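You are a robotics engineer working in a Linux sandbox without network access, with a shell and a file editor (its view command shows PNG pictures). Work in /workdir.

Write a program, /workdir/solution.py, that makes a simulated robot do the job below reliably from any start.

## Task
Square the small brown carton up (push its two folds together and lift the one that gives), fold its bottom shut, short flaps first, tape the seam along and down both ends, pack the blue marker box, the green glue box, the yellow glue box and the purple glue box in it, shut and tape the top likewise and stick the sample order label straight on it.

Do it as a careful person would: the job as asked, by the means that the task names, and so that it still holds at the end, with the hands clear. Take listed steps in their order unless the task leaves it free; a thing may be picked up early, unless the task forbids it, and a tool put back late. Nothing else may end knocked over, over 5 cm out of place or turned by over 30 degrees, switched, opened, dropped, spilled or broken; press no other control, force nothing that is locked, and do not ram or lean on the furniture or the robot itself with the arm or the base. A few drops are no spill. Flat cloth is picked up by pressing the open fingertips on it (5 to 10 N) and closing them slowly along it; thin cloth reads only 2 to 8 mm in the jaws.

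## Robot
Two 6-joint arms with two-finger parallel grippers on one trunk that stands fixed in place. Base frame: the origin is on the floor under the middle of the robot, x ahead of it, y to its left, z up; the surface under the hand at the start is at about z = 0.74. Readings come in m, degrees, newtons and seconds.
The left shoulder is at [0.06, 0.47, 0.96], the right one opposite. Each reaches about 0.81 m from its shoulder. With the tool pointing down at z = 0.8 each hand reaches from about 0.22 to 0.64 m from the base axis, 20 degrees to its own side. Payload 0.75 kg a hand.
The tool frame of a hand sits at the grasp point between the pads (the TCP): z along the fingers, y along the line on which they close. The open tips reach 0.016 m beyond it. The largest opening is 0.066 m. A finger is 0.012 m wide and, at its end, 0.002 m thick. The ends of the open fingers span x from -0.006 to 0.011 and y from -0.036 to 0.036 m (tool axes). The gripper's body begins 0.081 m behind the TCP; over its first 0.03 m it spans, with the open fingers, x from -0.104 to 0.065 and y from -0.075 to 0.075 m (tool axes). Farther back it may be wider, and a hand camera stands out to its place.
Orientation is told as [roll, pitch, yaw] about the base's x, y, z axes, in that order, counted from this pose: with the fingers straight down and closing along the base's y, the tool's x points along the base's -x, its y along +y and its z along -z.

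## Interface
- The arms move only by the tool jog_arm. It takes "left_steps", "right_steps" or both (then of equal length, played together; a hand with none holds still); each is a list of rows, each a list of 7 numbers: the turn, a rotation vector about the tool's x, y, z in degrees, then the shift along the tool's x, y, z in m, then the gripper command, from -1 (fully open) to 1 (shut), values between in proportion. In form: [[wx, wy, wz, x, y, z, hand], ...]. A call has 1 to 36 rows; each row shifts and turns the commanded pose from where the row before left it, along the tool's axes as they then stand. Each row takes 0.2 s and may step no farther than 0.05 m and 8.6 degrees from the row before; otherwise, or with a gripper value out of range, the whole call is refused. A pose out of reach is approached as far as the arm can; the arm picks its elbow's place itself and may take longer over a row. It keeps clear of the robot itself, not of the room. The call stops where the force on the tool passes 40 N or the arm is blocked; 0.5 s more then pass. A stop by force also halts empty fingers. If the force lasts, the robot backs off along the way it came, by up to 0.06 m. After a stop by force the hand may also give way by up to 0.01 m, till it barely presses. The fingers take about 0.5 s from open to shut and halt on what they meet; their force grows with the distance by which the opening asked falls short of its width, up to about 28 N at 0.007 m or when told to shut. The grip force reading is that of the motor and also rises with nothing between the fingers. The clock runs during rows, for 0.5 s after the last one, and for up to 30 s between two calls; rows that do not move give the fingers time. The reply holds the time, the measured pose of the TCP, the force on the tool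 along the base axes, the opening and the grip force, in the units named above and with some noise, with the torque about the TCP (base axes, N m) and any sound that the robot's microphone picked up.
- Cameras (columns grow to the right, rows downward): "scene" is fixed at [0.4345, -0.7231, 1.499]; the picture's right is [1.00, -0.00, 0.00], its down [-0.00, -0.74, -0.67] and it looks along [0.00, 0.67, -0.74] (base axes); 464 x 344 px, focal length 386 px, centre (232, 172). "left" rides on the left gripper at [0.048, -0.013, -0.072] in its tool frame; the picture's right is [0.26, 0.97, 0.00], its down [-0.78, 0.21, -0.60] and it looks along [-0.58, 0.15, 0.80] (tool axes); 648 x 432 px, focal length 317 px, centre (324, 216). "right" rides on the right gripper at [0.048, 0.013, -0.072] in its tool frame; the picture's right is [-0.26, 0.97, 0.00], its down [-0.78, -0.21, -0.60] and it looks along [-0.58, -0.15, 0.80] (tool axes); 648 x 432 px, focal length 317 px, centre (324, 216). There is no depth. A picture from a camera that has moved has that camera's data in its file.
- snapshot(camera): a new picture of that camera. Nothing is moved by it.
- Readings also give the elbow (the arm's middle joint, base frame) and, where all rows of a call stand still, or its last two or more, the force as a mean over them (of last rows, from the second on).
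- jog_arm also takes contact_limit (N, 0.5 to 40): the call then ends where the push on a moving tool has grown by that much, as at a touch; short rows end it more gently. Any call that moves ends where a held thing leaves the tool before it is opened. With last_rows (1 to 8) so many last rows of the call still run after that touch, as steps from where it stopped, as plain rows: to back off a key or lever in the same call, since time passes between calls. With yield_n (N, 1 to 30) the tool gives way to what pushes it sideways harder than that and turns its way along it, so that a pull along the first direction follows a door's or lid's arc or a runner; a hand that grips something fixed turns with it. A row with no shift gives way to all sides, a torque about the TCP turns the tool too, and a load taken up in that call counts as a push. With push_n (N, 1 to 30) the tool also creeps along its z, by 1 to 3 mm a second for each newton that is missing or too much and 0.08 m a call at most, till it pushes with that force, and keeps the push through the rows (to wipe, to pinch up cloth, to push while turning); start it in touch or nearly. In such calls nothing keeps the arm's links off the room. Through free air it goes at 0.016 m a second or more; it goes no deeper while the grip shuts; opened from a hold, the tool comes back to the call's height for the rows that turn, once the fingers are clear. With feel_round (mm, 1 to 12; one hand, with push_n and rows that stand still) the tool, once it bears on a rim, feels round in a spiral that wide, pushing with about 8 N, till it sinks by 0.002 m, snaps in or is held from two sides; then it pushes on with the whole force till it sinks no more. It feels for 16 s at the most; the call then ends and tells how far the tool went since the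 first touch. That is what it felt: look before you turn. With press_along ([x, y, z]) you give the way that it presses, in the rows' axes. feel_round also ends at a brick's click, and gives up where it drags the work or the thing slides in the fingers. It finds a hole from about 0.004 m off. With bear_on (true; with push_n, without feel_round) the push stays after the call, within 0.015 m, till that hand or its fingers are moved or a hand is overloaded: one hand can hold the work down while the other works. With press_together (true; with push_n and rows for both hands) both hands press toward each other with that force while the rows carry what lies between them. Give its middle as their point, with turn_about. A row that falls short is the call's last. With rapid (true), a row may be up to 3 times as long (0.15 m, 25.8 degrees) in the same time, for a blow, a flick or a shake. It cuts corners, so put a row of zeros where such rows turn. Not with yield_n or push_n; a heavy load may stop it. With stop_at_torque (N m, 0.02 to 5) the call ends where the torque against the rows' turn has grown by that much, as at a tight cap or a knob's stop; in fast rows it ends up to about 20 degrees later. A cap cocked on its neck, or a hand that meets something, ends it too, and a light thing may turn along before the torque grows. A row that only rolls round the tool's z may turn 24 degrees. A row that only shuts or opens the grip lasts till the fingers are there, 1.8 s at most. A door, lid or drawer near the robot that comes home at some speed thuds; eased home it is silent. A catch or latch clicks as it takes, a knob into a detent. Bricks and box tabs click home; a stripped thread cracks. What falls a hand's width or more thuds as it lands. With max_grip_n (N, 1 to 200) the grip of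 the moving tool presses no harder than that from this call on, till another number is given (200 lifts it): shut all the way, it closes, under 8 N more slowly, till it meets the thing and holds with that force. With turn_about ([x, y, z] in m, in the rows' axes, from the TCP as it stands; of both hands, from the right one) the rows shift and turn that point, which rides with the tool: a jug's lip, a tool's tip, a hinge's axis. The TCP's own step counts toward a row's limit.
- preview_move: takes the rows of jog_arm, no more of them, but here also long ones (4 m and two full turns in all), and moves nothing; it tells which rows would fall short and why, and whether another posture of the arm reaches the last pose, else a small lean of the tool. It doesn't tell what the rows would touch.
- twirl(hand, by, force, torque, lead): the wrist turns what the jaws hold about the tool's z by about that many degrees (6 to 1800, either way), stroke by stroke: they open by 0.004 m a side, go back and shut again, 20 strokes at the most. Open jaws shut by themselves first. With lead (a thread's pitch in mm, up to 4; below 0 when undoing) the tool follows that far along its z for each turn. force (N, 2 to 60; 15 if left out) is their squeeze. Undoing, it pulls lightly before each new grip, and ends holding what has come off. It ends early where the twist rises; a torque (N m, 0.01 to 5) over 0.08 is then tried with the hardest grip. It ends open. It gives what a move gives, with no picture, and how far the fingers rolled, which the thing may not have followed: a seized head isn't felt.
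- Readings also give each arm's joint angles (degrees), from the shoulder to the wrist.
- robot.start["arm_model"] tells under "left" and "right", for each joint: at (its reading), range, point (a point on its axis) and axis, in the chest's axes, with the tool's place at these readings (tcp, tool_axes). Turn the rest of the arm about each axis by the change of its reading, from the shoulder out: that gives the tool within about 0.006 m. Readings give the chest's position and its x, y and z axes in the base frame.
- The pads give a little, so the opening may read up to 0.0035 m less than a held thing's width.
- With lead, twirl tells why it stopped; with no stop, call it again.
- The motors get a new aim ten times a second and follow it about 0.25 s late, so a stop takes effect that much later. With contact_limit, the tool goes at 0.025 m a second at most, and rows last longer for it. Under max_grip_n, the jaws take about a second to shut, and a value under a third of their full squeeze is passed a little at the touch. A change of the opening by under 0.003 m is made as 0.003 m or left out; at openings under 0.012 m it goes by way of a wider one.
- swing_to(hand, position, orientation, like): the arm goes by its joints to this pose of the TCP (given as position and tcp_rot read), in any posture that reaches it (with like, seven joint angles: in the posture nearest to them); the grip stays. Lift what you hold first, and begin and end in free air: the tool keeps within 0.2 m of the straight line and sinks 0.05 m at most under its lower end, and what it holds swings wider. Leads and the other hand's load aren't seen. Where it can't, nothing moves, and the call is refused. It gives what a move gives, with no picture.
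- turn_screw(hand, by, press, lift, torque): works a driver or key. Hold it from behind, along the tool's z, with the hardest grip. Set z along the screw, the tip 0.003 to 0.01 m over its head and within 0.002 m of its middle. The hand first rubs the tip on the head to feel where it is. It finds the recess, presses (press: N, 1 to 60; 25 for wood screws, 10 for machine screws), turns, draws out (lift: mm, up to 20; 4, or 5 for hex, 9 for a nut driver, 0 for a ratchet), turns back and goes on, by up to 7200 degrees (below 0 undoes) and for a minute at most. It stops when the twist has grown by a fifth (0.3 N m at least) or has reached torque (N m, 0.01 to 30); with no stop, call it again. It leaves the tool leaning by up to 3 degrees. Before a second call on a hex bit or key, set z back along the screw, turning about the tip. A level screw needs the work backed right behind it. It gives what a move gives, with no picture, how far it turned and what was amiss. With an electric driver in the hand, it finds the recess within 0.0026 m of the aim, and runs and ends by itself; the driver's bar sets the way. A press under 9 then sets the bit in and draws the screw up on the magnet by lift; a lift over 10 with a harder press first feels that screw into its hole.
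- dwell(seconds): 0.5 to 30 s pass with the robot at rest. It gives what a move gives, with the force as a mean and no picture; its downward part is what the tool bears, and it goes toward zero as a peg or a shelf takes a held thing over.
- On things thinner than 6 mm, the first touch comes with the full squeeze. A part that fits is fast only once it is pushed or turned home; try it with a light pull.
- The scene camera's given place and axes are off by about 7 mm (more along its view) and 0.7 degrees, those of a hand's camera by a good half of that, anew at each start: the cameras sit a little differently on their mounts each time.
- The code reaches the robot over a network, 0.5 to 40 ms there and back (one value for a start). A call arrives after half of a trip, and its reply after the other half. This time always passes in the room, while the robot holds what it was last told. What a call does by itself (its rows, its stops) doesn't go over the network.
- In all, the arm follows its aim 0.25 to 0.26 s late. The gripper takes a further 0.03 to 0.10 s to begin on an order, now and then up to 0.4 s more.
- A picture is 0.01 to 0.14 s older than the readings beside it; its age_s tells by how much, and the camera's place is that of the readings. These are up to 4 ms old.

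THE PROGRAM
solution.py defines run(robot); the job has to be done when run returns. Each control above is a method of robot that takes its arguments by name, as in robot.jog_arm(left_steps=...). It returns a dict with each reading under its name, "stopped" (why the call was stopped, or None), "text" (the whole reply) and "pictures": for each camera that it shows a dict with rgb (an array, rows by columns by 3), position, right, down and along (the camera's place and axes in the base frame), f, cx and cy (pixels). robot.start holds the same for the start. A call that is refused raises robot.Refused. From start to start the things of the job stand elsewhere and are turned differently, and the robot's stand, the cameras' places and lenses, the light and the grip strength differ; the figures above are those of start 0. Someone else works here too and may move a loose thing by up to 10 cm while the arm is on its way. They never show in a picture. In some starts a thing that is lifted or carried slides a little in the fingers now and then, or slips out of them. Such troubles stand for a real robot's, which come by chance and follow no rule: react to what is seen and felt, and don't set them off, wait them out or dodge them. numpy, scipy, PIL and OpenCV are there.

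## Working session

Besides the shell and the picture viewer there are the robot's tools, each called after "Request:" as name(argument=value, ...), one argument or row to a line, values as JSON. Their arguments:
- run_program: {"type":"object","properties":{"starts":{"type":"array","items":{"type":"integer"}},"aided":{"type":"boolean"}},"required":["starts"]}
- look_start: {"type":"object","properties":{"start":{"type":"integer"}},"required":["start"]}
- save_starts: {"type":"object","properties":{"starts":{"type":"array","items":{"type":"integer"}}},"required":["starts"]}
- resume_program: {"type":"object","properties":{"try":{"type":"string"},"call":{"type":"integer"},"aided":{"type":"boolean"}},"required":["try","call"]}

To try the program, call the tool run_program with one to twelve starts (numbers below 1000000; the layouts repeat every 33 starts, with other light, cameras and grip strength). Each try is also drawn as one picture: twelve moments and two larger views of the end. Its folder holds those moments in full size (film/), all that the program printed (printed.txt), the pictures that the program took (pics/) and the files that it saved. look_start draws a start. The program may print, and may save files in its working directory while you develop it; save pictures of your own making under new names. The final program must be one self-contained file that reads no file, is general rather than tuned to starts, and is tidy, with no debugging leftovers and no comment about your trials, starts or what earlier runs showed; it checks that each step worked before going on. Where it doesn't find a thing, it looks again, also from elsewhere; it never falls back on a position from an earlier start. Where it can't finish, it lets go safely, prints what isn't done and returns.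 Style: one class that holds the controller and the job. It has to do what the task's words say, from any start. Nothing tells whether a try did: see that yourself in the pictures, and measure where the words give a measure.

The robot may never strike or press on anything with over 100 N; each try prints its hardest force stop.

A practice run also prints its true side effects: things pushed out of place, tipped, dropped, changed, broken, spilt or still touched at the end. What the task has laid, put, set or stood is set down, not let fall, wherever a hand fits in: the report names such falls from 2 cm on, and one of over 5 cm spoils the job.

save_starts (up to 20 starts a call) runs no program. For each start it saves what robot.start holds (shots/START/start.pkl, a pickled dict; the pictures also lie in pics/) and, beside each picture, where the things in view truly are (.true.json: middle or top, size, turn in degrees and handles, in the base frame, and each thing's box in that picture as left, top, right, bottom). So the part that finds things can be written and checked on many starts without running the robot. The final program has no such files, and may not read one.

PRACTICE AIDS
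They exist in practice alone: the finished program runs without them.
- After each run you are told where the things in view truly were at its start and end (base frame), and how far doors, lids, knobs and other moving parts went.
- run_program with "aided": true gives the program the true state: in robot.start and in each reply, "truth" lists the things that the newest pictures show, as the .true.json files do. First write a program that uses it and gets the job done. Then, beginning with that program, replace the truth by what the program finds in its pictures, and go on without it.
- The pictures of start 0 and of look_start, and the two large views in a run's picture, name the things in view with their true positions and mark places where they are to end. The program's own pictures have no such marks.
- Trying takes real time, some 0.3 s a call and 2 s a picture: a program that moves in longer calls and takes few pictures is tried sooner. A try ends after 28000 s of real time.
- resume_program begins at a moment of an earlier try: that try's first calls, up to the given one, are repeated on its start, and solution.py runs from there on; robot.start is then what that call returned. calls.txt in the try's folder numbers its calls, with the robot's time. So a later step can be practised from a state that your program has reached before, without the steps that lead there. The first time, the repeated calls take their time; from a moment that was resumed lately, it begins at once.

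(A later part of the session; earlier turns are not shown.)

```bash
cd /workdir && cat src/20_plan* src/30_see*
```

```text
    # ---- Planning

    def body(self, hand, q):
        held = self.held[hand] or EMPTY
        return spheres(self.arm[hand], q, max(self.gap[hand], held.width), held.points)

    def solids(self, skip=()):
        return [solid for name, solids in self.world.items() if name not in skip for solid in solids]

    def nearness(self, name, skip):
        """How far a thing stays from the others."""
        return distance(np.vstack([beads(part) for part in self.world[name]]), self.solids([name, *skip])).min()

    def clearance(self, hand, q, skip=()):
        """How far the arm stays from itself and from the things in the room."""
        centres, radii = self.body(hand, q)
        own = between((centres[..., :-11, :], radii[:-11]), (centres[..., -8:, :], radii[-8:]))
        return np.minimum((distance(centres, self.solids(skip)) - radii).min(-1), own)

    def spacing(self, q):
        """How far the two arms stay from the distance at which the robot would stop them."""
        return between(*(self.body(h, q[h]) for h in HANDS)) - .015

    def strength(self, hand, q):
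        """How much of the shoulder's torque is left over, as a share of it."""
        T, axes, origins = chain(self.arm[hand], q)
        levers = np.stack([origins[..., 2, :], origins[..., 3, :], T[..., :3, 3]], -2) - origins[..., :1, :]
        weights = 9.81 * (ARM_MASSES + (self.held[hand] or EMPTY).mass * Z)
        return 1 - np.abs(np.sum(np.cross(weights @ levers, Z) * axes[..., 1, :], -1)) / SHOULDER_TORQUE

    def imagine(self, paths, gaps):
        """Go through a motion in thought, and object if it comes too near to a joint's end or to anything."""
        count = max(len(path) for path in paths.values())
        q = {h: np.array(paths.get(h, [self.goal[h]])) for h in HANDS}
        q = {h: path[np.minimum(np.arange(count), len(path) - 1)] for h, path in q.items()}
        self.gap.update(gaps)
        for hand in paths:
            spare = leeway(q[hand]) - 2, np.abs(q[hand][:, 4]) - 8, 50 * self.strength(hand, q[hand])
            if np.min(spare) < 2 * self.wary:
                raise Trouble(f'the {hand} arm would come to its limits')
            if self.clearance(hand, q[hand], (*self.touching, *['table'] * bool(self.wary))).min() < .001 + .005 * self.wary:
                raise Trouble(f'the {hand} arm would touch something')
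            self.goal[hand] = q[hand][-1]
        if self.spacing(q).min() < 0:
            raise Trouble('the arms would meet')

    def feasible(self, action, *variant):
        """Whether an action gets through its rehearsal."""
        state = vars(self)
        self.__dict__ = {key: value.copy() if isinstance(value, dict) else value for key, value in state.items()}
        self.rehearsal = True
        try:
            action(*variant)
            return True
        except Trouble:
            return False
        finally:
            self.__dict__ = state

    def perform(self, action, variants=((),), hands=HANDS, touching=()):
        """Do the first feasible variant of an action, with the wrists either way round."""
        before = self.flip, self.touching
        try:
            for variant, flips in product(variants, product((0, 1), repeat=len(hands))):
                self.flip, self.touching = {**before[0], **dict(zip(hands, flips))}, touching
                if self.feasible(action, *variant):
                    self.doubtful = self.doubtful | set(touching)
                    return action(*variant)
            raise Trouble('the arms cannot get at it')
        finally:
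            self.flip, self.touching = before

    def reach(self, mark):
        """Bring the tools to these poses through free air."""
        ends = {h: postures(self.arm[h], T)[self.flip[h]] for h, T in mark.items()}
        if min(leeway(q) for q in ends.values()) < 0:
            raise Trouble('the place is out of reach')
        self.travel(ends)

    def park(self, *hands):
        self.travel({h: REST for h in hands})

    def route(self, hand, end, scatter):
        """Joint angles that lead to a posture past everything and the other arm, or None."""
        def room(q):
            return np.min([self.clearance(hand, q), self.spacing({**self.goal, hand: q}), .02 + self.strength(hand, q) / 3], 0)

        def free(a, b):
            q = np.linspace(a, b, int(np.abs(b - a).max() / 2) + 2)
            return (room(q) > np.minimum(.025, (at_ends + norm(q[:, None] - ends) / 2000).min(1) - .003)).all()

        arm, ends = self.arm[hand], np.array([self.goal[hand], end])
        at_ends = room(ends)
        if free(*ends):
            return [end]
        lifted = [nearest_posture(arm, shifted(T, far * way), q) for q, T in zip(ends, forward(arm, ends))
                  for far in (.04, .08, .14, .2) for way in (Z, -T[:3, 2], unit(Z - X + SIDE[hand] * Y))]
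        share = np.clip(self.random.uniform(-.3, 1.3, (400, 1)), 0, 1)
        spread = scatter * self.random.normal(size=(400, 6)) * self.random.random((400, 1)) * [35, 25, 25, 40, 30, 40]
        nodes = np.clip(ends[0] + share * (ends[1] - ends[0]) + spread, JOINT_MIN + 4, JOINT_MAX - 4)
        nodes = np.vstack([nodes, REST] + [q for q in lifted if q is not None])
        nodes = np.vstack([ends, nodes[(room(nodes) > .03) & (leeway(nodes) > 3)]])
        cost = norm((nodes[:, None] - nodes) * [1.5, 1.5, 1.2, .7, .7, .5]) ** 1.1 + 15
        for _ in range(600):
            after = csgraph.dijkstra(cost, indices=1, return_predecessors=True)[1]
            path = [0]
            while path[-1] >= 0:
                path.append(after[path[-1]])
            if path[-2] != 1:
                break
            legs = sorted(zip(path, path[1:-1]), key=min)
            blocked = next(((a, b) for a, b in legs if not free(nodes[a], nodes[b])), None)
            if not blocked:
                return list(nodes[path[1:-1]])
            cost[blocked] = cost[blocked[::-1]] = 0
        return None

    def travel(self, ends):
        """Bring one arm or both to these postures through free air. An arm that is in the way goes to rest first."""
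        if self.rehearsal:
            return self.imagine({h: [q] for h, q in ends.items()}, {})
        for _ in range(6):
            todo = [(h, q) for h, q in ends.items() if np.abs(self.goal[h] - q).max() > .01]
            if not todo:
                return None
            aside = [(OTHER[h], REST) for h, _ in todo if np.abs(self.goal[OTHER[h]] - REST).max() > .01]
            ways = ((h, self.route(h, q, scatter)) for scatter in (1, 2, .5, 1.5) for h, q in todo + aside
                    if self.spacing({**self.goal, h: q}) > -.005)
            hand, way = next((found for found in ways if found[1]), (None, None))
            if not way:
                break
            self.sweep({hand: way})
            if self.adrift[hand] or np.abs(self.joints(hand) - way[-1]).max() > 15 or apart(self.tool(hand), self.target(hand))[0] > .012:
                self.anchor(hand)
        raise Trouble('there is no free way for the arms')

    # ---- Seeing

    def shape(self, name, stance=None):
        return partial(carton_shape, stance or self.stance) if name == 'carton' else partial(resting_shape, name)

    def spread(self, name, stance=None):
        return np.array([.03, .03, 15] + LOOSENESS[stance or self.stance] * (name == 'carton'))

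    def note(self, name, figures):
        """Keep where a thing is, and the room that it takes up."""
        self.place[name] = figures = np.array(figures, float)
        if name == 'gun':
            self.world[name] = gun_solids(resting(name, figures))
        elif name == 'label':
            self.world['feeder'] = [cuboid(flat_pose(*figures), FEEDER, (.025, 0, FEEDER[2] / 2))]
        if name != 'gun':
            self.world[name], = self.shape(name)(figures).values()

    def picture(self, camera):
        shot = self.call('snapshot', camera=camera)['pictures'][camera]
        told = pose(shot['position'], np.column_stack([shot['right'], shot['down'], shot['along']]))
        view = SimpleNamespace(hand=camera, pose=told @ self.lens, rgb=np.ascontiguousarray(shot['rgb']), odds={}, fingers=[],
                               white=self.white.get(camera), f=shot['f'], centre=np.array([shot['cx'], shot['cy']]) - .5)
        if camera in HANDS:
            self.mount[camera], view.q = inverse(self.read(camera)) @ told, self.joints(camera)
            view.mount = inverse(forward(self.nominal[camera], view.q)) @ told
            view.pose = camera_pose(view, self.arm[camera])
            view.fingers = finger_outlines(view, self.tool(camera), self.opening(camera))
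        return view

    def vantage(self, hand, point, offset):
        """A free posture in which the camera sees a point, clear of the fingers, from about this offset."""
        for nearer in np.arange(0, 1, .1):
            eye = point + offset + nearer * (SHOULDER[hand] + (.2, -.1 * SIDE[hand], .25) - point - offset)
            camera = pose(eye, frame(point - eye, X) @ rz(np.arange(0, 360, 15)) @ rx(-15))
            q = postures(self.arm[hand], camera @ inverse(self.mount[hand])).reshape(-1, 6)
            q = q[(leeway(q) > 6) & (np.abs(q[:, 4]) > 15)]
            q = q[self.clearance(hand, q) > .04] if len(q) else q
            if len(q):
                return min(q, key=lambda p: np.abs(p - self.goal[hand]).sum() + np.abs(p - REST).sum())
        return REST

    def guesses(self, name, views, within):
        """Ways in which a thing may stand: as it was last or, failing that, otherwise and within this distance of there."""
        stance, figures = self.stance, self.place.get(name, np.array([.45, 0, -90 * (name == 'carton')]))
        if name in self.place:
            yield stance, figures
        if not within:
            return
        ways = [(stance, figures)]
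        if name == 'carton':
            early = stance in ('flat', 'lying') or (stance == 'upended' and figures[[5, 7]].max() < 45)
            ways = ways[:name in self.place] + [(way, np.r_[figures[:3], shear, flaps * 2])
                                                for k, (way, shear, *flaps) in enumerate(STAGES) if way == stance or (early and k < 5)]
        floor = level(TABLE + .01)
        allowed = (norm(GRID - figures[:2]) < within) & (distance(floor, [self.table]) == 0)
        allowed &= distance(floor, self.solids((name, 'table', 'stand') + ('feeder',) * (name == 'label'))) > .01
        for stance, figures in ways:
            for found in search(views, self.shape(name, stance), figures, allowed, 2 if name == 'carton' else 4):
                yield stance, found

    def recognise(self, name, views, within, least=.65):
        """Find a thing in pictures, with at least this share of its outline in place."""
        fits = []
        for stance, figures in self.guesses(name, views, within):
            found = fit(views, self.shape(name, stance), figures, self.spread(name, stance))
            if found.share > least and found.count > 25:
                fits.append((found, stance))
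                if found.share > .85 and found.count > 40:
                    break
        if fits:
            found, self.stance = max(fits, key=lambda f: f[0].count * f[0].share ** 2)
            self.note(name, found.figures)
        return bool(fits)

    def watch(self, name, hands=HANDS):
        """Look at a thing from the sides, and from elsewhere if it isn't found there."""
        if self.rehearsal:
            return
        views, hands = [], [h for h in hands if not self.held[h]]
        self.park(*(h for h in HANDS if h not in hands))
        self.gap.update({h: OPEN for h in hands})
        for offset, within, least in ((-.08, .26, .33), .15, .72), ((-.2, .15, .4), .3, .65), ((.05, .3, .4), 2, .55):
            point = np.mean(self.world[name], axis=(0, 1))
            self.travel({h: self.vantage(h, point, np.array(offset) * (1, SIDE[h], 1)) for h in hands})
            views += [self.picture(h) for h in hands]
            if self.recognise(name, views, within, least):
                self.align_scene()
                return
        raise Trouble(f'the {name} is not to be seen')

    def confirm(self, name, camera='scene'):
        """With the hands over a thing, see that it is still there. What was doubted in this step has been looked at anew."""
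        if self.rehearsal:
            return None
        view, spread = self.picture(camera), self.spread(name)
        spread[3:] /= 10
        found = fit([view], self.shape(name), self.place[name], spread, .02)
        change = found.figures - self.place[name]
        there = found.wrong < found.count * (1 + (name == 'gun')) + 10 and norm(change[:2]) < .012 and abs(change[2]) < 6
        if not there and (name, camera) not in self.alarms:
            self.alarms.add((name, camera))
            self.doubtful.add(name)
            raise Trouble(f'the {name} is not where it was')
        if there and camera in HANDS and found.share > .8:
            self.note(name, found.figures)
        return view

    def inspect(self, hand, camera, slide, droop=.5):
        """See that a thing is still in the hand, and how it sits there now."""
        def shape(figures):
            return dict(list(posed_shape(held.name, T @ screw(figures) @ held.pose).items())[:1])

        held, T = self.held[hand], self.tool(hand)
        if not self.rehearsal:
            self.expect(abs(self.opening(hand) - held.width) < .007, f'the {held.name} is no longer in the fingers')
            views, spread = [self.picture(camera)], np.array([slide, slide / 5, slide, droop, 5, .5])
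            swings = (0, 7, 14, -7, 21) if held.name == 'gun' else (0,)
            fits = [fit(views, shape, np.r_[0, 0, 0, 0, swing, 0.], spread, .015) for swing in swings]
            found = max(fits, key=lambda f: f.count * f.share)
            if found.share > .45 and found.count > 30:
                held.pose, held.points = screw(found.figures) @ held.pose, carry(screw(found.figures), held.points)

    def align_scene(self):
        """Make the scene camera agree with the hands' cameras on where the things are."""
        view = self.picture('scene')
        view.white = self.white.setdefault('scene', white_balance([view]))
        shapes = [self.shape(name)(self.place[name]) for name in self.place if name in self.world and name != 'label']
        self.lens = self.lens @ correction(view, shapes)

    def survey(self):
        """Tour the table with both cameras, work out the arms' errors from what they see, and find the things."""
        tour = SURVEY + self.random.normal(0, 2, SURVEY.shape) * bool(self.white)
        self.travel({h: tour[0] for h in HANDS})
        views = []
        for q in tour:
            self.sweep({h: [q] for h in HANDS})
            views += [self.picture(h) for h in HANDS]
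        self.white = {h: white_balance([view for view in views if view.hand == h]) for h in HANDS}
        pairs, rays = shared_points(views)
        arms = calibration(views, pairs, rays)
        self.expect(arms, 'the pictures do not fit together')
        self.arm, self.place = arms, {}
        self.world = {name: self.world[name] for name in ('table', 'stand')}
        for view in views:
            view.white, view.pose = self.white[view.hand], camera_pose(view, arms[view.hand])
        self.world['leaflet'] = leaflet_solids(triangulated(views, pairs, rays))
        self.table = table_top(views)
        for name in 'carton', 'gun', 'label', *BOXES:
            self.expect(self.recognise(name, views, 2, .55), f'the {name} is not to be seen')
        motion = levelling(views, [(self.shape(name), self.place[name]) for name in ('gun', *BOXES)])
        for hand in HANDS:
            arms[hand].base = motion @ arms[hand].base
        for view in views:
            view.pose = motion @ view.pose
        for name in self.place:
            self.recognise(name, views, 0, .55)
        self.home = dict(self.place)
        self.align_scene()
        self.world['beside'] = [block([0, self.table[:, 1].max() + .03, 0], [2, 2, .8])]
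```

```bash
cd /workdir && cat src/40_boxes* src/80_job* src/99_run*
```

```text
    # ---- The boxes

    def pick(self, name, turn, tilt, roll=0., back=0.):
        """Take a box across its width, with the tool tilted along it. The box turns and rolls to fit the jaws."""
        def at(z):
            box = flat_pose(*self.place[name][:2], self.place[name][2] + turn, TABLE + z + abs(roll) / 3000)
            return {LEFT: box @ pose(size[2] / 2 * Z, rx(roll)) @ pose(-size[2] / 2 * Z) @ grasp}

        size, self.gap[LEFT] = BOXES[name], OPEN
        grasp = pose((-back, 0, size[2] - .004), pointing(X, tilt))
        self.park(RIGHT)
        self.reach(at(.1))
        self.confirm(name, LEFT)
        self.move(at(.045))
        self.settle(LEFT)
        self.confirm(name, LEFT)
        self.probe(at(0))
        self.grip({LEFT: 0}, force=15)
        self.expect(abs(self.opening(LEFT) - size[1]) < .006, f'the {name} box is not in the fingers')
        box = inverse(grasp)
        self.held[LEFT] = SimpleNamespace(name=name, pose=box, points=beads(cuboid(box, size, (size[2] / 2 + .004) * Z)),
                                          width=size[1], mass=.08, tip=TIP * Z)
        del self.world[name]
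        self.move(at(.07))
        self.inspect(LEFT, LEFT, .004)

    def fetch(self, name):
        """Take a box in the way that suits its place in the carton."""
        self.perform(partial(self.pick, name), [(turn, PACKING[name][3], roll) for roll in (0, -10, 10) for turn in (0, 180)],
                     [LEFT], [name])

    def put(self, *figures):
        """Set the box in the hand down on the table, where it can be fetched from."""
        box = self.held[LEFT]
        low = flat_pose(*figures, TABLE + .001) @ inverse(box.pose)
        self.reach({LEFT: shifted(low, .07 * Z)})
        self.move({LEFT: low}, speed=.08)
        self.grip({LEFT: OPEN})
        self.held[LEFT] = None
        self.note(box.name, figures)
        self.shift({LEFT: .08 * Z})
        self.require(lambda: self.feasible(self.fetch, box.name), 'the box could not be taken up again')

    def tow(self, name, turn, tilt, *step):
        """Drag a box under two fingertips to where it can be taken."""
        def at(figures, z):
            return {LEFT: flat_pose(*figures, TABLE + BOXES[name][2] + z) @ tips(np.zeros(3), rz(turn) @ pointing(Y, tilt))}

        way, self.gap[LEFT] = np.linspace(self.place[name], self.place[name] + step, 5), OPEN
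        self.reach(at(way[0], .08))
        self.confirm(name, LEFT)
        self.move(at(way[0], .02))
        self.move(at(way[0], .002), speed=.03)
        self.press({LEFT: -5 * Z})
        self.move(*(at(figures, .002) for figures in way[1:]), speed=.03, turn=15)
        self.move(at(way[-1], .08), pushes={LEFT: 0 * Z})
        for figures in way[1:]:
            self.note(name, figures)
            self.require(lambda: self.nearness(name, ['table']) > .006, 'the box would touch something')
        self.require(lambda: distance(self.world[name][0], [self.table]).max() < .01, 'the box would come too near the edge')
        self.require(lambda: self.feasible(self.fetch, name), 'the box could not be taken up')
        self.watch(name, [LEFT])

    def put_aside(self, name):
        """Carry a box out of the zones. If it can only be taken awkwardly, rather drag it a little."""
        def free(figures):
            points = beads(resting_shape(name, figures)[name][0], .02)
            return (distance(points, self.zones).min() > .01 and distance(points, self.solids([name, 'table'])).min() > .022
                    and distance(points, [self.table]).max() == 0)

        def carry_off(*grasp):
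            if grasp:
                self.pick(name, *grasp)
            self.perform(self.put, spots, [LEFT])

        spots = sorted(product(np.arange(.22, .68, .02), np.arange(.16, .66, .02), (-90, -45, 0, 45, 90, 180)),
                       key=lambda f: np.hypot(f[0] - .3, f[1] - .55) + (f[2] % 90) / 1000)
        spots = list(filter(free, spots))
        grasps = product((0, 180, -15, 15, 165, 195, -25, 25, 155, 205), (10, -15, 25, -30, 35, 45), (0, -12, 12), (0, .025))
        drags = product((0, 180), (0, 9), np.arange(-2, 3) * .035, np.arange(-2, 3) * .035, (0, -30, 30))
        ways = [(2 * abs(wrap(g[0], 180)) + abs(g[1]) + 2 * abs(g[2]) + 500 * g[3], partial(carry_off, *g)) for g in grasps]
        ways += [(55 + 50 * norm(np.array(d[2:]) * (1, 1, .001)), partial(self.tow, name, *d)) for d in drags if any(d[2:])]
        if self.held[LEFT]:
            return carry_off()
        return self.perform(lambda _, way: way(), sorted(ways, key=lambda way: way[0]), [LEFT], [name])

    def make_room(self):
        """Clear the boxes out of the carton's way, and bring it to where it can be squared up."""
        def workable(figures, wary=0):
            self.wary, self.world = wary, {name: solids for name, solids in self.world.items() if name not in BOXES}
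            if np.any(figures != self.place['carton'][:3]):
                self.drag(figures)
            self.upend()

        here = self.place['carton'][:3]
        places = [here, *np.array(list(product(np.arange(.33, .5, .02), np.arange(-.13, .18, .02), (-90, -100, -80, -72, -64))))]
        places.sort(key=lambda f: norm((f - (.43, -.05, -90)) * [1, 1, .003]) - .04 * (f is here))
        goal = next((f for wary in (1, .4, 0) for f in places if self.feasible(workable, f, wary)), None)
        self.expect(goal is not None, 'there is no room to square the carton up')
        zones = [cuboid(flat_pose(*f), (.42, .285, .1)) for f in np.linspace(here, goal, 5)]
        zones += [cuboid(flat_pose(*goal), (.24, .15, .1), -.28 * X), cuboid(flat_pose(*goal), (.32, .5, .1), (-.085, -.1, 0)),
                  cuboid(flat_pose(*FILLING), (.14, .3, .1), .14 * Y), *disc(flat_pose(*FILLING), .175, .1, (0, 0, 0))]
        self.zones = zones
        for name in sorted(BOXES, key=lambda name: -self.place[name][1]) * 2:
            if distance(beads(self.world[name][0], .02), zones).min() < .002:
                self.put_aside(name)
        for k in range(4):
            here = self.place['carton'][:3]
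            if norm((here - goal) * [1, 1, .003]) < .02 and self.feasible(workable, here):
                return
            self.drag(goal + bool(k) * np.clip(goal - here, [-.005, -.005, -1], [.005, .005, 1]))
        raise Trouble('the carton does not slide into place')

    def pack(self, name):
        """Set a box into its place in the carton."""
        def lower(lean, turn):
            def at(z, y=0., more=0):
                box = floor @ pose((0, y, z), ry(-lean - more) @ rx(roll)) @ pose(-height * Z, rz(yaw + turn))
                return {LEFT: box @ inverse(held.pose)}

            held, height = self.held[LEFT], BOXES[name][2] - .004
            floor = flat_pose(*self.place['carton'][:3], TABLE + .005 + height + .023 * sin(roll)) @ pose(middle)
            off, up = -.03 if roll else .025, TABLE - floor[2, 3]
            self.reach(at(up + .26, off, 12))
            self.inspect(LEFT, LEFT, .004)
            self.confirm('carton')
            way = [at(up + .26, off, 12), at(up + .19, off, 6), at(up + .13, off / 2)]
            self.move(*way[1:], at(min(.05, up + .12)), speed=.1)
            self.settle(LEFT)
            self.move(at(0), speed=.03)
            self.grip({LEFT: held.width + spare})
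            self.held[LEFT] = None
            self.move(at(min(.04, up + .12)), *way[::-1])

        middle, yaw, roll, _, spare = PACKING[name]
        if name in self.world:
            if not self.feasible(self.fetch, name):
                self.put_aside(name)
            self.fetch(name)
        if self.held[LEFT]:
            leans = sorted((0, 3, 6, 9), key=lambda lean: abs(lean - 120 * middle[0]))
            self.perform(lower, product(leans, (0, 180) if roll else (0,)), [LEFT], ['carton'])
        if roll:
            self.perform(self.shove, product((0, 3, 6, 9), (0, 180)), [LEFT], ['carton'])
        for marks in MARKS[name]:
            self.arrange(*marks)
        del self.place[name]

    def shove(self, lean, turn):
        """Push the box that lies lengthwise against its wall, to leave room for those that lie crosswise."""
        def at(y, z, roll):
            R = ry(-lean) @ rx(roll) @ pointing(X, 0) @ rz(turn)
            return {LEFT: flat_pose(*self.place['carton'][:3]) @ tips(np.array([0, y, z]), R)}

        self.gap[LEFT] = 0
        self.reach(at(.005, .24, 3))
        self.move(at(.005, .06, 3))
        self.move(at(.005, .02, 3), speed=.06)
        self.move(at(.032, .02, 12), speed=.03)
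        self.move(at(.015, .03, 6), at(.005, .24, 3))

    def nudge(self, name, start, end, lean, turn):
        """Push a box along the carton, from one place of its middle to another."""
        def at(x, up=0.):
            point = np.array([x, .042 - max(0, up - .04) / 6 if roll else -.012, z + up])
            return {LEFT: flat_pose(*self.place['carton'][:3]) @ tips(point, rx(roll) @ pointing(side * X, lean) @ rz(turn))}

        middle, _, roll, *_ = PACKING[name]
        side, z = np.sign(start - end), max(middle[2] + BOXES[name][2] - .019, .025)
        behind = side * (BOXES[name][0 if roll else 1] / 2 + .013)
        start, end = np.clip(start + behind + side * .012, -.1, .1), end + behind
        self.gap[LEFT] = .008 if roll else .056
        self.reach(at(.3 * start, .24 - z))
        self.move(at(.5 * start, .13 - z), at(start, .04), at(start), speed=.07)
        self.move(at(end), speed=.02)
        self.move(at(end + side * .012, .03), at(.5 * start, .13 - z), at(.3 * start, .24 - z))

    def look_inside(self, name):
        """How far along the carton the middle of a packed box lies."""
        if self.rehearsal:
            return PACKING[name][0][0]
        self.gap[LEFT] = OPEN
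        self.travel({LEFT: self.vantage(LEFT, self.rim()[:3, 3], np.array([-.02, .03, .33]))})
        view, top = self.confirm('carton', LEFT), TABLE + .006 + PACKING[name][0][2] + BOXES[name][2]
        points = level(top)
        inside = distance(points, [cuboid(self.rim(), (LENGTH, WIDTH, 1))]) == 0
        cast = np.median(sample(view.rgb, project(view, points))[inside], axis=0) / view.white
        view.white, view.odds = view.white * np.sqrt(cast / cast.mean()), {}
        along = carry(inverse(self.rim()), points[inside & (overhead([view], name, top) > .2)])[:, 0]
        if len(along) * CELL ** 2 < .001:
            self.note(name, self.place['carton'][:3])
            raise Trouble(f'the {name} box is not in the carton')
        return np.percentile(along, [8, 92]).mean()

    def arrange(self, name, low, high):
        """Nudge a packed box till its middle lies between two marks."""
        for _ in range(1 if self.rehearsal else 3):
            middle = self.look_inside(name)
            if low <= middle <= high:
                return
            self.perform(partial(self.nudge, name, middle, np.clip(middle, low + .006, high - .006)),
                         product((20, 12, 28), (180, 0)), [LEFT], ['carton'])

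    # ---- The job

    def steps(self):
        sealing, filling = partial(self.handily, SEALING), partial(self.handily, FILLING)
        return {'look over the table': self.survey,
                'make room': self.make_room,
                'square the carton up': self.square,
                'stand it on its top': self.upend,
                'fold the short bottom flaps': self.crease,
                'fold the long bottom flaps': partial(sealing, self.fold),
                'tape the bottom': partial(sealing, self.tape),
                'put the gun down': self.return_gun,
                'turn the carton over': partial(filling, self.turn_over),
                'spread the top flaps': partial(filling, self.flare),
                **{f'pack the {name} box': partial(filling, partial(self.pack, name)) for name in BOXES},
                'fold the short top flaps': partial(sealing, self.crease),
                'fold the long top flaps': partial(sealing, self.fold),
                'tape the top': partial(sealing, self.tape),
                'put the gun back': self.return_gun,
                'stick the label on': partial(filling, self.label),
                'rub the label down': partial(filling, self.rub_label),
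                'take the hands away': partial(self.park, *HANDS)}

    def withdraw(self):
        """Take the hands off the work. What has slipped out of them lies somewhere below."""
        for hand, held in self.held.items():
            self.push[hand] = np.zeros(3)
            if held and abs(self.opening(hand) - held.width) > .007:
                T, self.held[hand] = self.tool(hand) @ held.pose, None
                self.note(held.name, [*T[:2, 3], heading(T)])
                self.doubtful.add(held.name)
        for hand in HANDS:
            with suppress(Trouble):
                self.grip({hand: 0 if self.held[hand] else max(self.gap[hand], min(OPEN, self.opening(hand) + .02))}, None)
        for hand, (back, up) in product(HANDS, ((.02, .015), (0, .04), (0, .04))):
            if self.clearance(hand, self.goal[hand]) < .06:
                with suppress(Trouble):
                    self.shift({hand: up * Z - back * self.target(hand)[:3, 2]}, speed=.06)

    def attempt(self, title, step):
        """Do a step. After trouble, take the hands away, look again at the things concerned and start it over."""
        self.doubtful, self.alarms = set(), set()
        for self.tries in range(TRIES):
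            try:
                for name in sorted(self.doubtful & set(self.place) & set(self.world)):
                    self.watch(name)
                    self.doubtful.remove(name)
                step()
                return True
            except (Trouble, self.robot.Refused) as trouble:
                print(f'Trying to {title}: {trouble}')
                self.withdraw()
        return False

    def free_hands(self):
        if self.held[LEFT]:
            self.put_aside(self.held[LEFT].name)
        if self.held[RIGHT] and self.held[RIGHT].name == 'gun':
            self.return_gun()
        if self.held[RIGHT]:
            self.grip({RIGHT: OPEN})
            self.held[RIGHT] = None

    def give_up(self):
        """Put down what the hands hold, and take them away."""
        for step in self.free_hands, partial(self.park, *HANDS):
            self.attempt('clear up', step)

    def work(self):
        steps = self.steps()
        for k, (title, step) in enumerate(steps.items()):
            if not self.attempt(title, step):
                self.give_up()
                print('Not done:', '; '.join(list(steps)[k:]))
                return
        print('The carton is packed, taped and labelled.')


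def run(robot):
    Packer(robot).work()
```

```bash
cd /workdir && cat src/50_carton*
```

```text
    # ---- The carton

    def rim(self):
        """The middle of the upper end of the standing carton."""
        return carton_pose(self.stance, self.place['carton']) @ pose(HEIGHT / 2 * Z)

    def foresee(self, stance, figures, long=0., short=0.):
        """Note how the carton should stand after a motion."""
        self.stance = stance
        self.note('carton', [*figures[:3], 2 if stance == 'flat' else 90, long, short, long, short])
        self.require(lambda: self.nearness('carton', ['table'] + ['stand'] * (stance == 'flat')) > .004 + .006 * self.wary,
                     'the carton would touch something')

    def drag(self, goal):
        """Slide the flat carton under the fingertips of both hands."""
        def slide(across, tilt):
            def at(figures, z):
                points = {h: carry(flat_pose(*figures), (-.15 * SIDE[h], across, .011 + z)) for h in HANDS}
                return {h: tips(p, pointing(unit((p - SHOULDER[h]) * [1, 1, 0]), tilt)) for h, p in points.items()}

            self.gap = {h: .004 for h in HANDS}
            self.reach(at(self.place['carton'][:3], .06))
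            self.confirm('carton')
            way = np.linspace(self.place['carton'][:3], goal, 4)
            self.move(at(way[0], .001), speed=.06)
            self.press({h: -7 * Z for h in HANDS})
            self.move(*(at(figures, .001) for figures in way[1:]), speed=.04, turn=10)
            self.move(at(goal, .06), pushes={h: 0 * Z for h in HANDS})
            for figures in way[2:]:
                self.foresee('flat', figures)

        self.perform(slide, product((-.04, 0, .04), (0, 9)), touching=['carton'])
        self.watch('carton')

    def site(self, best, *steps):
        """A place for the standing carton, as near as can be to the best one, at which these steps can be done."""
        def workable(figures, wary):
            self.wary = wary
            self.foresee(self.stance, figures, *self.place['carton'][4:6])
            for step in steps:
                step()

        best = np.maximum(best, (self.table[0, 0] + .045, -1, -90))
        places = best + np.array(list(product((0, .015, .03), np.arange(-3, 5) * .015, (0, 5, -5, 10))))
        places = sorted(places, key=lambda f: norm((f - best) * [1, 1, .003]))[:50]
        return next((f for wary in (1, .4, 0) for f in places if self.feasible(workable, f, wary)), best)

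    def slide(self, goal):
        """Slide the standing carton to a goal between the open fingers of both hands."""
        def action(*tilts):
            def at(figures, out=0., up=0.):
                T = flat_pose(*figures, self.rim()[2, 3] - .03 + up)
                return {h: T @ corner(SIDE[h] * (.0883 + out) * Y, pointing(-SIDE[h] * Y, tilt)) for h, tilt in zip(HANDS, tilts)}

            start, self.gap = self.place['carton'], {h: OPEN for h in HANDS}
            self.reach(at(start[:3], .045, .03))
            self.confirm('carton')
            self.move(at(start[:3], .02), at(start[:3]), speed=.05)
            self.press({h: -6 * SIDE[h] * self.rim()[:3, 1] for h in HANDS})
            self.move(*(at(figures) for figures in np.linspace(start[:3], goal, 4)[1:]), speed=.04, turn=10)
            self.press({h: 0 * Z for h in HANDS})
            self.move(at(goal, .02), at(goal, .045, .03), speed=.05)
            self.foresee(self.stance, goal, *start[4:6])

        self.perform(action, product((78, 68, 58), repeat=2), touching=['carton'])
        self.watch('carton')

    def handily(self, best, step):
        """Do a step on the standing carton. If it stands badly for that, free the hands and slide it first."""
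        if not self.feasible(step):
            self.free_hands()
            self.slide(self.site(best, step))
        step()

    def feel_table(self):
        """Lower both hands in small steps till they sink no more."""
        hands = () if self.rehearsal else HANDS
        for _ in range(7):
            if hands:
                before = {h: self.tool(h)[2, 3] for h in hands}
                self.shift({h: -.002 * Z for h in hands})
                hands = [h for h in hands if before[h] - self.tool(h)[2, 3] > .0004]

    def square(self):
        """Push the folds together, lift the right one, and bend the walls beyond square so that they stay there."""
        def left(out, z=0.):
            return {LEFT: T @ tips(np.array([-.2425 - out, 0, floor[LEFT] + z + .0015]), pointing(X, 45) @ rz(turn))}

        def right(radius, angle, tilt, z=0., pivot=0.):
            return {RIGHT: T @ corner((pivot, 0, floor[RIGHT] + BOARD + z) + radius * ry(-angle) @ X, pointing(-X, tilt))}

        def top(angle, z=0.):
            return {LEFT: T @ tips((-.18, 0, BOARD + z) + WIDTH * ry(-angle) @ X, pointing(X, 0) @ rz(turn))}

        def span():
            return norm(carry(self.tool(LEFT), TIP * Z) - carry(self.tool(RIGHT), (-.006, 0, TIP)))

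        def action(late, way):
            nonlocal turn, floor
            turn, floor, self.gap = way, {h: 0. for h in HANDS}, {LEFT: 0, RIGHT: OPEN}
            self.reach({**left(.032, .07), **right(.164, shear, early, .07)})
            self.confirm('carton')
            low = {**left(.032), **right(.164, 2, early)}
            self.move({h: shifted(low[h], .004 * Z) for h in HANDS}, speed=.06)
            self.feel_table()
            floor, table = {h: (self.tool(h) - low[h])[2, 3] + .0005 for h in HANDS}, self.tool(LEFT)[2, 3]
            self.move({**left(.032, .002), **right(.164, shear, early)}, speed=.04)
            for out in .025, .016, .007, -.002:
                floor[LEFT] += max(0, table + .002 - self.tool(LEFT)[2, 3])
                self.move(left(out, .002), speed=.03)
            self.shift({LEFT: (table + .0005 - self.tool(LEFT)[2, 3]) * Z})
            if shear < 12:
                self.foresee('flat', [*carry(T, (WIDTH - LENGTH) / 2 * X)[:2], heading(T)])
                shut = span()
                for angle, radius in (4.5, .394), (8, .39), (11, .385), (12, .376):
                    self.move(right(radius, angle, early + 2, pivot=-.241), speed=.04)
                    if span() < shut - .005:
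                        break
                else:
                    self.move(right(.4, 7, early, pivot=-.241), right(.165, 6, early), right(.19, 4, early), left(.015, .01), speed=.04)
                    self.expect(False, 'the carton does not open')
            self.move(*(right(.16, angle, np.interp(angle, [35, 95], [30, late])) for angle in range(35, 96, 10) if angle > shear), speed=.05)
            self.move(right(.157, 97, late), speed=.03)
            self.move({**left(.03, .01), **right(.157, 99, late)}, left(.1, .08), left(.12, .2), top(98, .04), speed=.1)
            self.move(top(98), speed=.05)
            self.press({LEFT: -15 * Z})
            self.move({**top(107), **right(.165, 106, late)}, speed=.05)
            self.shift({RIGHT: .06 * T[:3, 0] + .08 * Z})
            self.move(top(118), top(129, -.002), speed=.05, pushes={LEFT: -5 * Z})
            self.call('dwell', seconds=4)
            self.move(top(120), top(110), top(100), top(90), top(90, .05), speed=.08, pushes={LEFT: 0 * Z})
            self.foresee('lying', [*carry(T, -LENGTH / 2 * X)[:2], heading(T)])

        shear, turn, floor = self.place['carton'][3], None, None
        T = flat_pose(*self.place['carton'][:3]) @ pose(((LENGTH - WIDTH * cos(shear)) / 2 + .018) * X)
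        early = (33, 37, 30)[self.tries % 3]
        if shear < 78:
            if self.stance == 'flat' and not self.rehearsal and not self.feasible(self.square):
                self.make_room()
                return self.square()
            self.perform(action, product((28, 38, 48), (90, -90)), touching=['carton', 'table'])
            self.watch('carton')
        return self.expect(self.place['carton'][3] > 78, 'the carton is not square')

    def upend(self):
        """Take the carton by its short bottom flaps and stand it on its top flaps."""
        def action(up, lean, *end):
            def at(angle, lift=0., back=0.):
                start, share = self.place['carton'], angle / 90
                p = (1 - share) * carry(carton_pose('lying', start), .117 * Z)[:2] + share * np.array(end)
                T = flat_pose(*p, (1 - share) * start[2] - 90 * share, TABLE + .254 * sin(angle) + .0883 * cos(angle) + lift)
                R = pointing(Y, 90 - lean)
                return {h: T @ pose(R=rx(-angle)) @ pose((-.1215 * SIDE[h], 0, up) - back * R[:, 2], R) for h in HANDS}

            self.gap = {h: .04 for h in HANDS}
            self.reach(at(0, back=.07))
            self.confirm('carton')
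            self.move(at(0, back=.04))
            self.settle(*HANDS)
            self.move(at(0), speed=.06)
            self.grip({h: 0 for h in HANDS})
            self.move(*(at(angle, .02) for angle in range(0, 91, 15)), speed=.1)
            self.move(at(90), speed=.04)
            self.grip({h: .03 for h in HANDS})
            self.shift({h: .04 * Z - .03 * X for h in HANDS})
            self.foresee('upended', [*end, -90])

        grasps = (0, 27), (0, 32), (.025, 27), (.05, 20), (.04, 27)
        ends = [x for x in (.385, .365, .345, .325) if x > min(.38, self.table[0, 0] + .07)]
        if self.stance != 'upended':
            self.square()
            self.perform(action, [(*grasp, x, 0) for grasp in grasps for x in ends], touching=['carton'])
            self.watch('carton')
        self.expect(self.stance == 'upended', 'the carton does not stand')

    def crease(self):
        """Fold both short flaps in, pinch them against their walls, and take the carton by them to where it can be shut."""
        def action(*leans):
            def at(x, z, gap=OPEN):
                mark = {}
                for hand, lean in zip(HANDS, leans):
                    point = np.array([SIDE[hand] * (x - .1215 - gap / 2), lean / 400 - .02, z - BOARD])
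                    mark[hand] = self.rim() @ tips(point, pointing(Y, lean * np.interp(x, [-.05, .04], [2, 1])))
                return mark

            self.gap = {h: OPEN for h in HANDS}
            self.reach(at(-.05, .1))
            self.confirm('carton')
            self.move(at(-.05, .06), *(at(.055 * sin(a) - .004 * cos(a), .055 * cos(a) + .004 * sin(a)) for a in (-15, 0, 20, 40, 60, 80, 95)),
                      at(.05, -.022), speed=.06)
            self.expect(all(self.tool(h)[2, 3] < self.target(h)[2, 3] + .015 for h in HANDS), 'a short flap is not folded in')
            self.insist(at(.005, -.022, .008), gaps={h: 0 for h in HANDS}, speed=.02, max_grip_n=200)
            self.call('dwell', seconds=3)
            pinched = self.rehearsal or all(.0038 < self.opening(h) < .012 for h in HANDS)
            start, marks = self.place['carton'], []
            for figures in np.linspace(start[:3], goal if pinched else start[:3], 5):
                self.foresee(self.stance, figures, start[4], 100)
                marks.append(at(.005, -.012 if self.stance == 'upended' else -.02, .008))
            self.move(*marks, at(.005, -.02, .008), speed=.08)
            self.insist(at(.052, -.022), gaps={h: OPEN for h in HANDS}, speed=.03)
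            self.move(at(.052, .02), at(-.03, .03))
            self.expect(pinched, 'something is in the way of a short flap')

        goal = SEALING if self.rehearsal else self.site(SEALING, self.fold, self.tape)
        self.perform(action, product((0, 10), (18, 22)), touching=['carton'])
        self.watch('carton')

    def insist(self, mark, **options):
        """A move in which the fingers may lose their touch with the work."""
        for _ in range(4):
            try:
                return self.move(mark, **options)
            except Trouble as trouble:
                if 'left the tool' not in str(trouble):
                    raise
        raise Trouble('the fingers keep losing their hold')

    def fold(self):
        """Fold both long flaps in at once, and hold them down till their creases have taken it."""
        def action(most):
            def at(a, z=0.):
                p = rx(a) @ (0, .002, .062) + (0, .0865, z + .002)
                tilt = np.interp(a, [0, 70], [20, most])
                return {h: self.rim() @ corner(p * (1, SIDE[h], 1), pointing(-SIDE[h] * Y, tilt)) for h in HANDS}

            first, self.gap = min(self.place['carton'][[4, 6]].min(), 0) - 18, {h: OPEN for h in HANDS}
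            self.reach(at(first, .05))
            self.confirm('carton')
            self.move(at(first))
            self.move(*(at(a) for a in np.linspace(first, 92, 9)[1:]), speed=.05)
            self.call('dwell', seconds=4)
            self.move(at(75), at(50), at(30), at(30, .04), speed=.08)
            self.foresee(self.stance, self.place['carton'], 52, 100)

        self.perform(action, [(48,), (44,), (40,)], touching=['carton'])
        self.watch('carton')
        self.expect(self.place['carton'][[4, 6]].min() > 35, 'the long flaps do not stay in')

    def turn_over(self):
        """Clamp the carton by its long walls. The right hand rolls it over, with the left fingertips for a pivot."""
        def action(share):
            def at(angle, lift=0., out=0.):
                z = max(.106 * cos(angle), -.0845 * cos(angle)) + .1233 * abs(sin(angle)) + lift
                T = flat_pose(*(start + angle / 180 * (goal - start)), TABLE + z)
                down, dip = ry(angle) @ -Z, np.interp(angle, [0, 60, 120, 180], [7, 0, 0, -9])
                return {LEFT: T @ tips((.0883 + out) * Y, pointing(-Y, 81)),
                        RIGHT: T @ tips(-(.0883 + out) * Y, frame(Y * cos(dip) + down * sin(dip), -down) @ rz(12))}

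            start, across, self.gap = self.place['carton'][:3], self.rim()[:3, 1], {LEFT: 0, RIGHT: OPEN}
            goal = start + share * (np.maximum(FILLING, (self.table[0, 0] + .045, -1, -90)) - start)
            self.reach(at(0, .04, .035))
            self.confirm('carton')
            self.move(at(0, 0, .02), at(0, 0, .006))
            self.settle(*HANDS)
            self.move(at(0), speed=.03)
            self.press({h: -14 * SIDE[h] * across for h in HANDS})
            self.move(at(0, .02), speed=.04)
            self.move(*(at(angle, .02) for angle in range(15, 181, 15)), speed=.08, turn=25)
            self.move(at(180, -.001), speed=.03)
            self.press({h: 0 * Z for h in HANDS})
            self.move(at(180, 0, .015), at(180, .04, .035), speed=.05)
            self.foresee('upright', goal)

        if self.stance != 'upright':
            self.perform(action, [(1,), (.5,), (0,)], touching=['carton'])
            self.watch('carton')

    def flare(self):
        """Bend the top flaps outward, so that there is room for the hand between them."""
        def action(side, half, flap, turns):
            def at(a, up=0., back=0.):
                return {h: self.rim() @ tips(SIDE[h] * side * (half + flap * sin(a) + .031 - back) + (flap * cos(a) - .018 + up) * Z, R)
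                        for h, R in zip(HANDS, turns)}

            self.gap = {h: OPEN for h in HANDS}
            self.reach(at(0, .04, .015))
            self.confirm('carton')
            self.move(at(0, 0, .015))
            self.move(at(0), at(12), at(25), at(38), speed=.05)
            self.call('dwell', seconds=3)
            self.move(at(15), at(15, .04))

        self.perform(partial(action, Y, .0865, LONG_FLAP), [([pointing(-X, -t)] * 2,) for t in (10, 18)], touching=['carton'])
        self.foresee('upright', self.place['carton'], -19)
        self.perform(partial(action, -X, .1215, SHORT_FLAP), [([pointing(-Y, 0), pointing(Y, t)],) for t in (25, 32, 39)],
                     touching=['carton'])
        self.foresee('upright', self.place['carton'], -19, -19)
        self.watch('carton')
```

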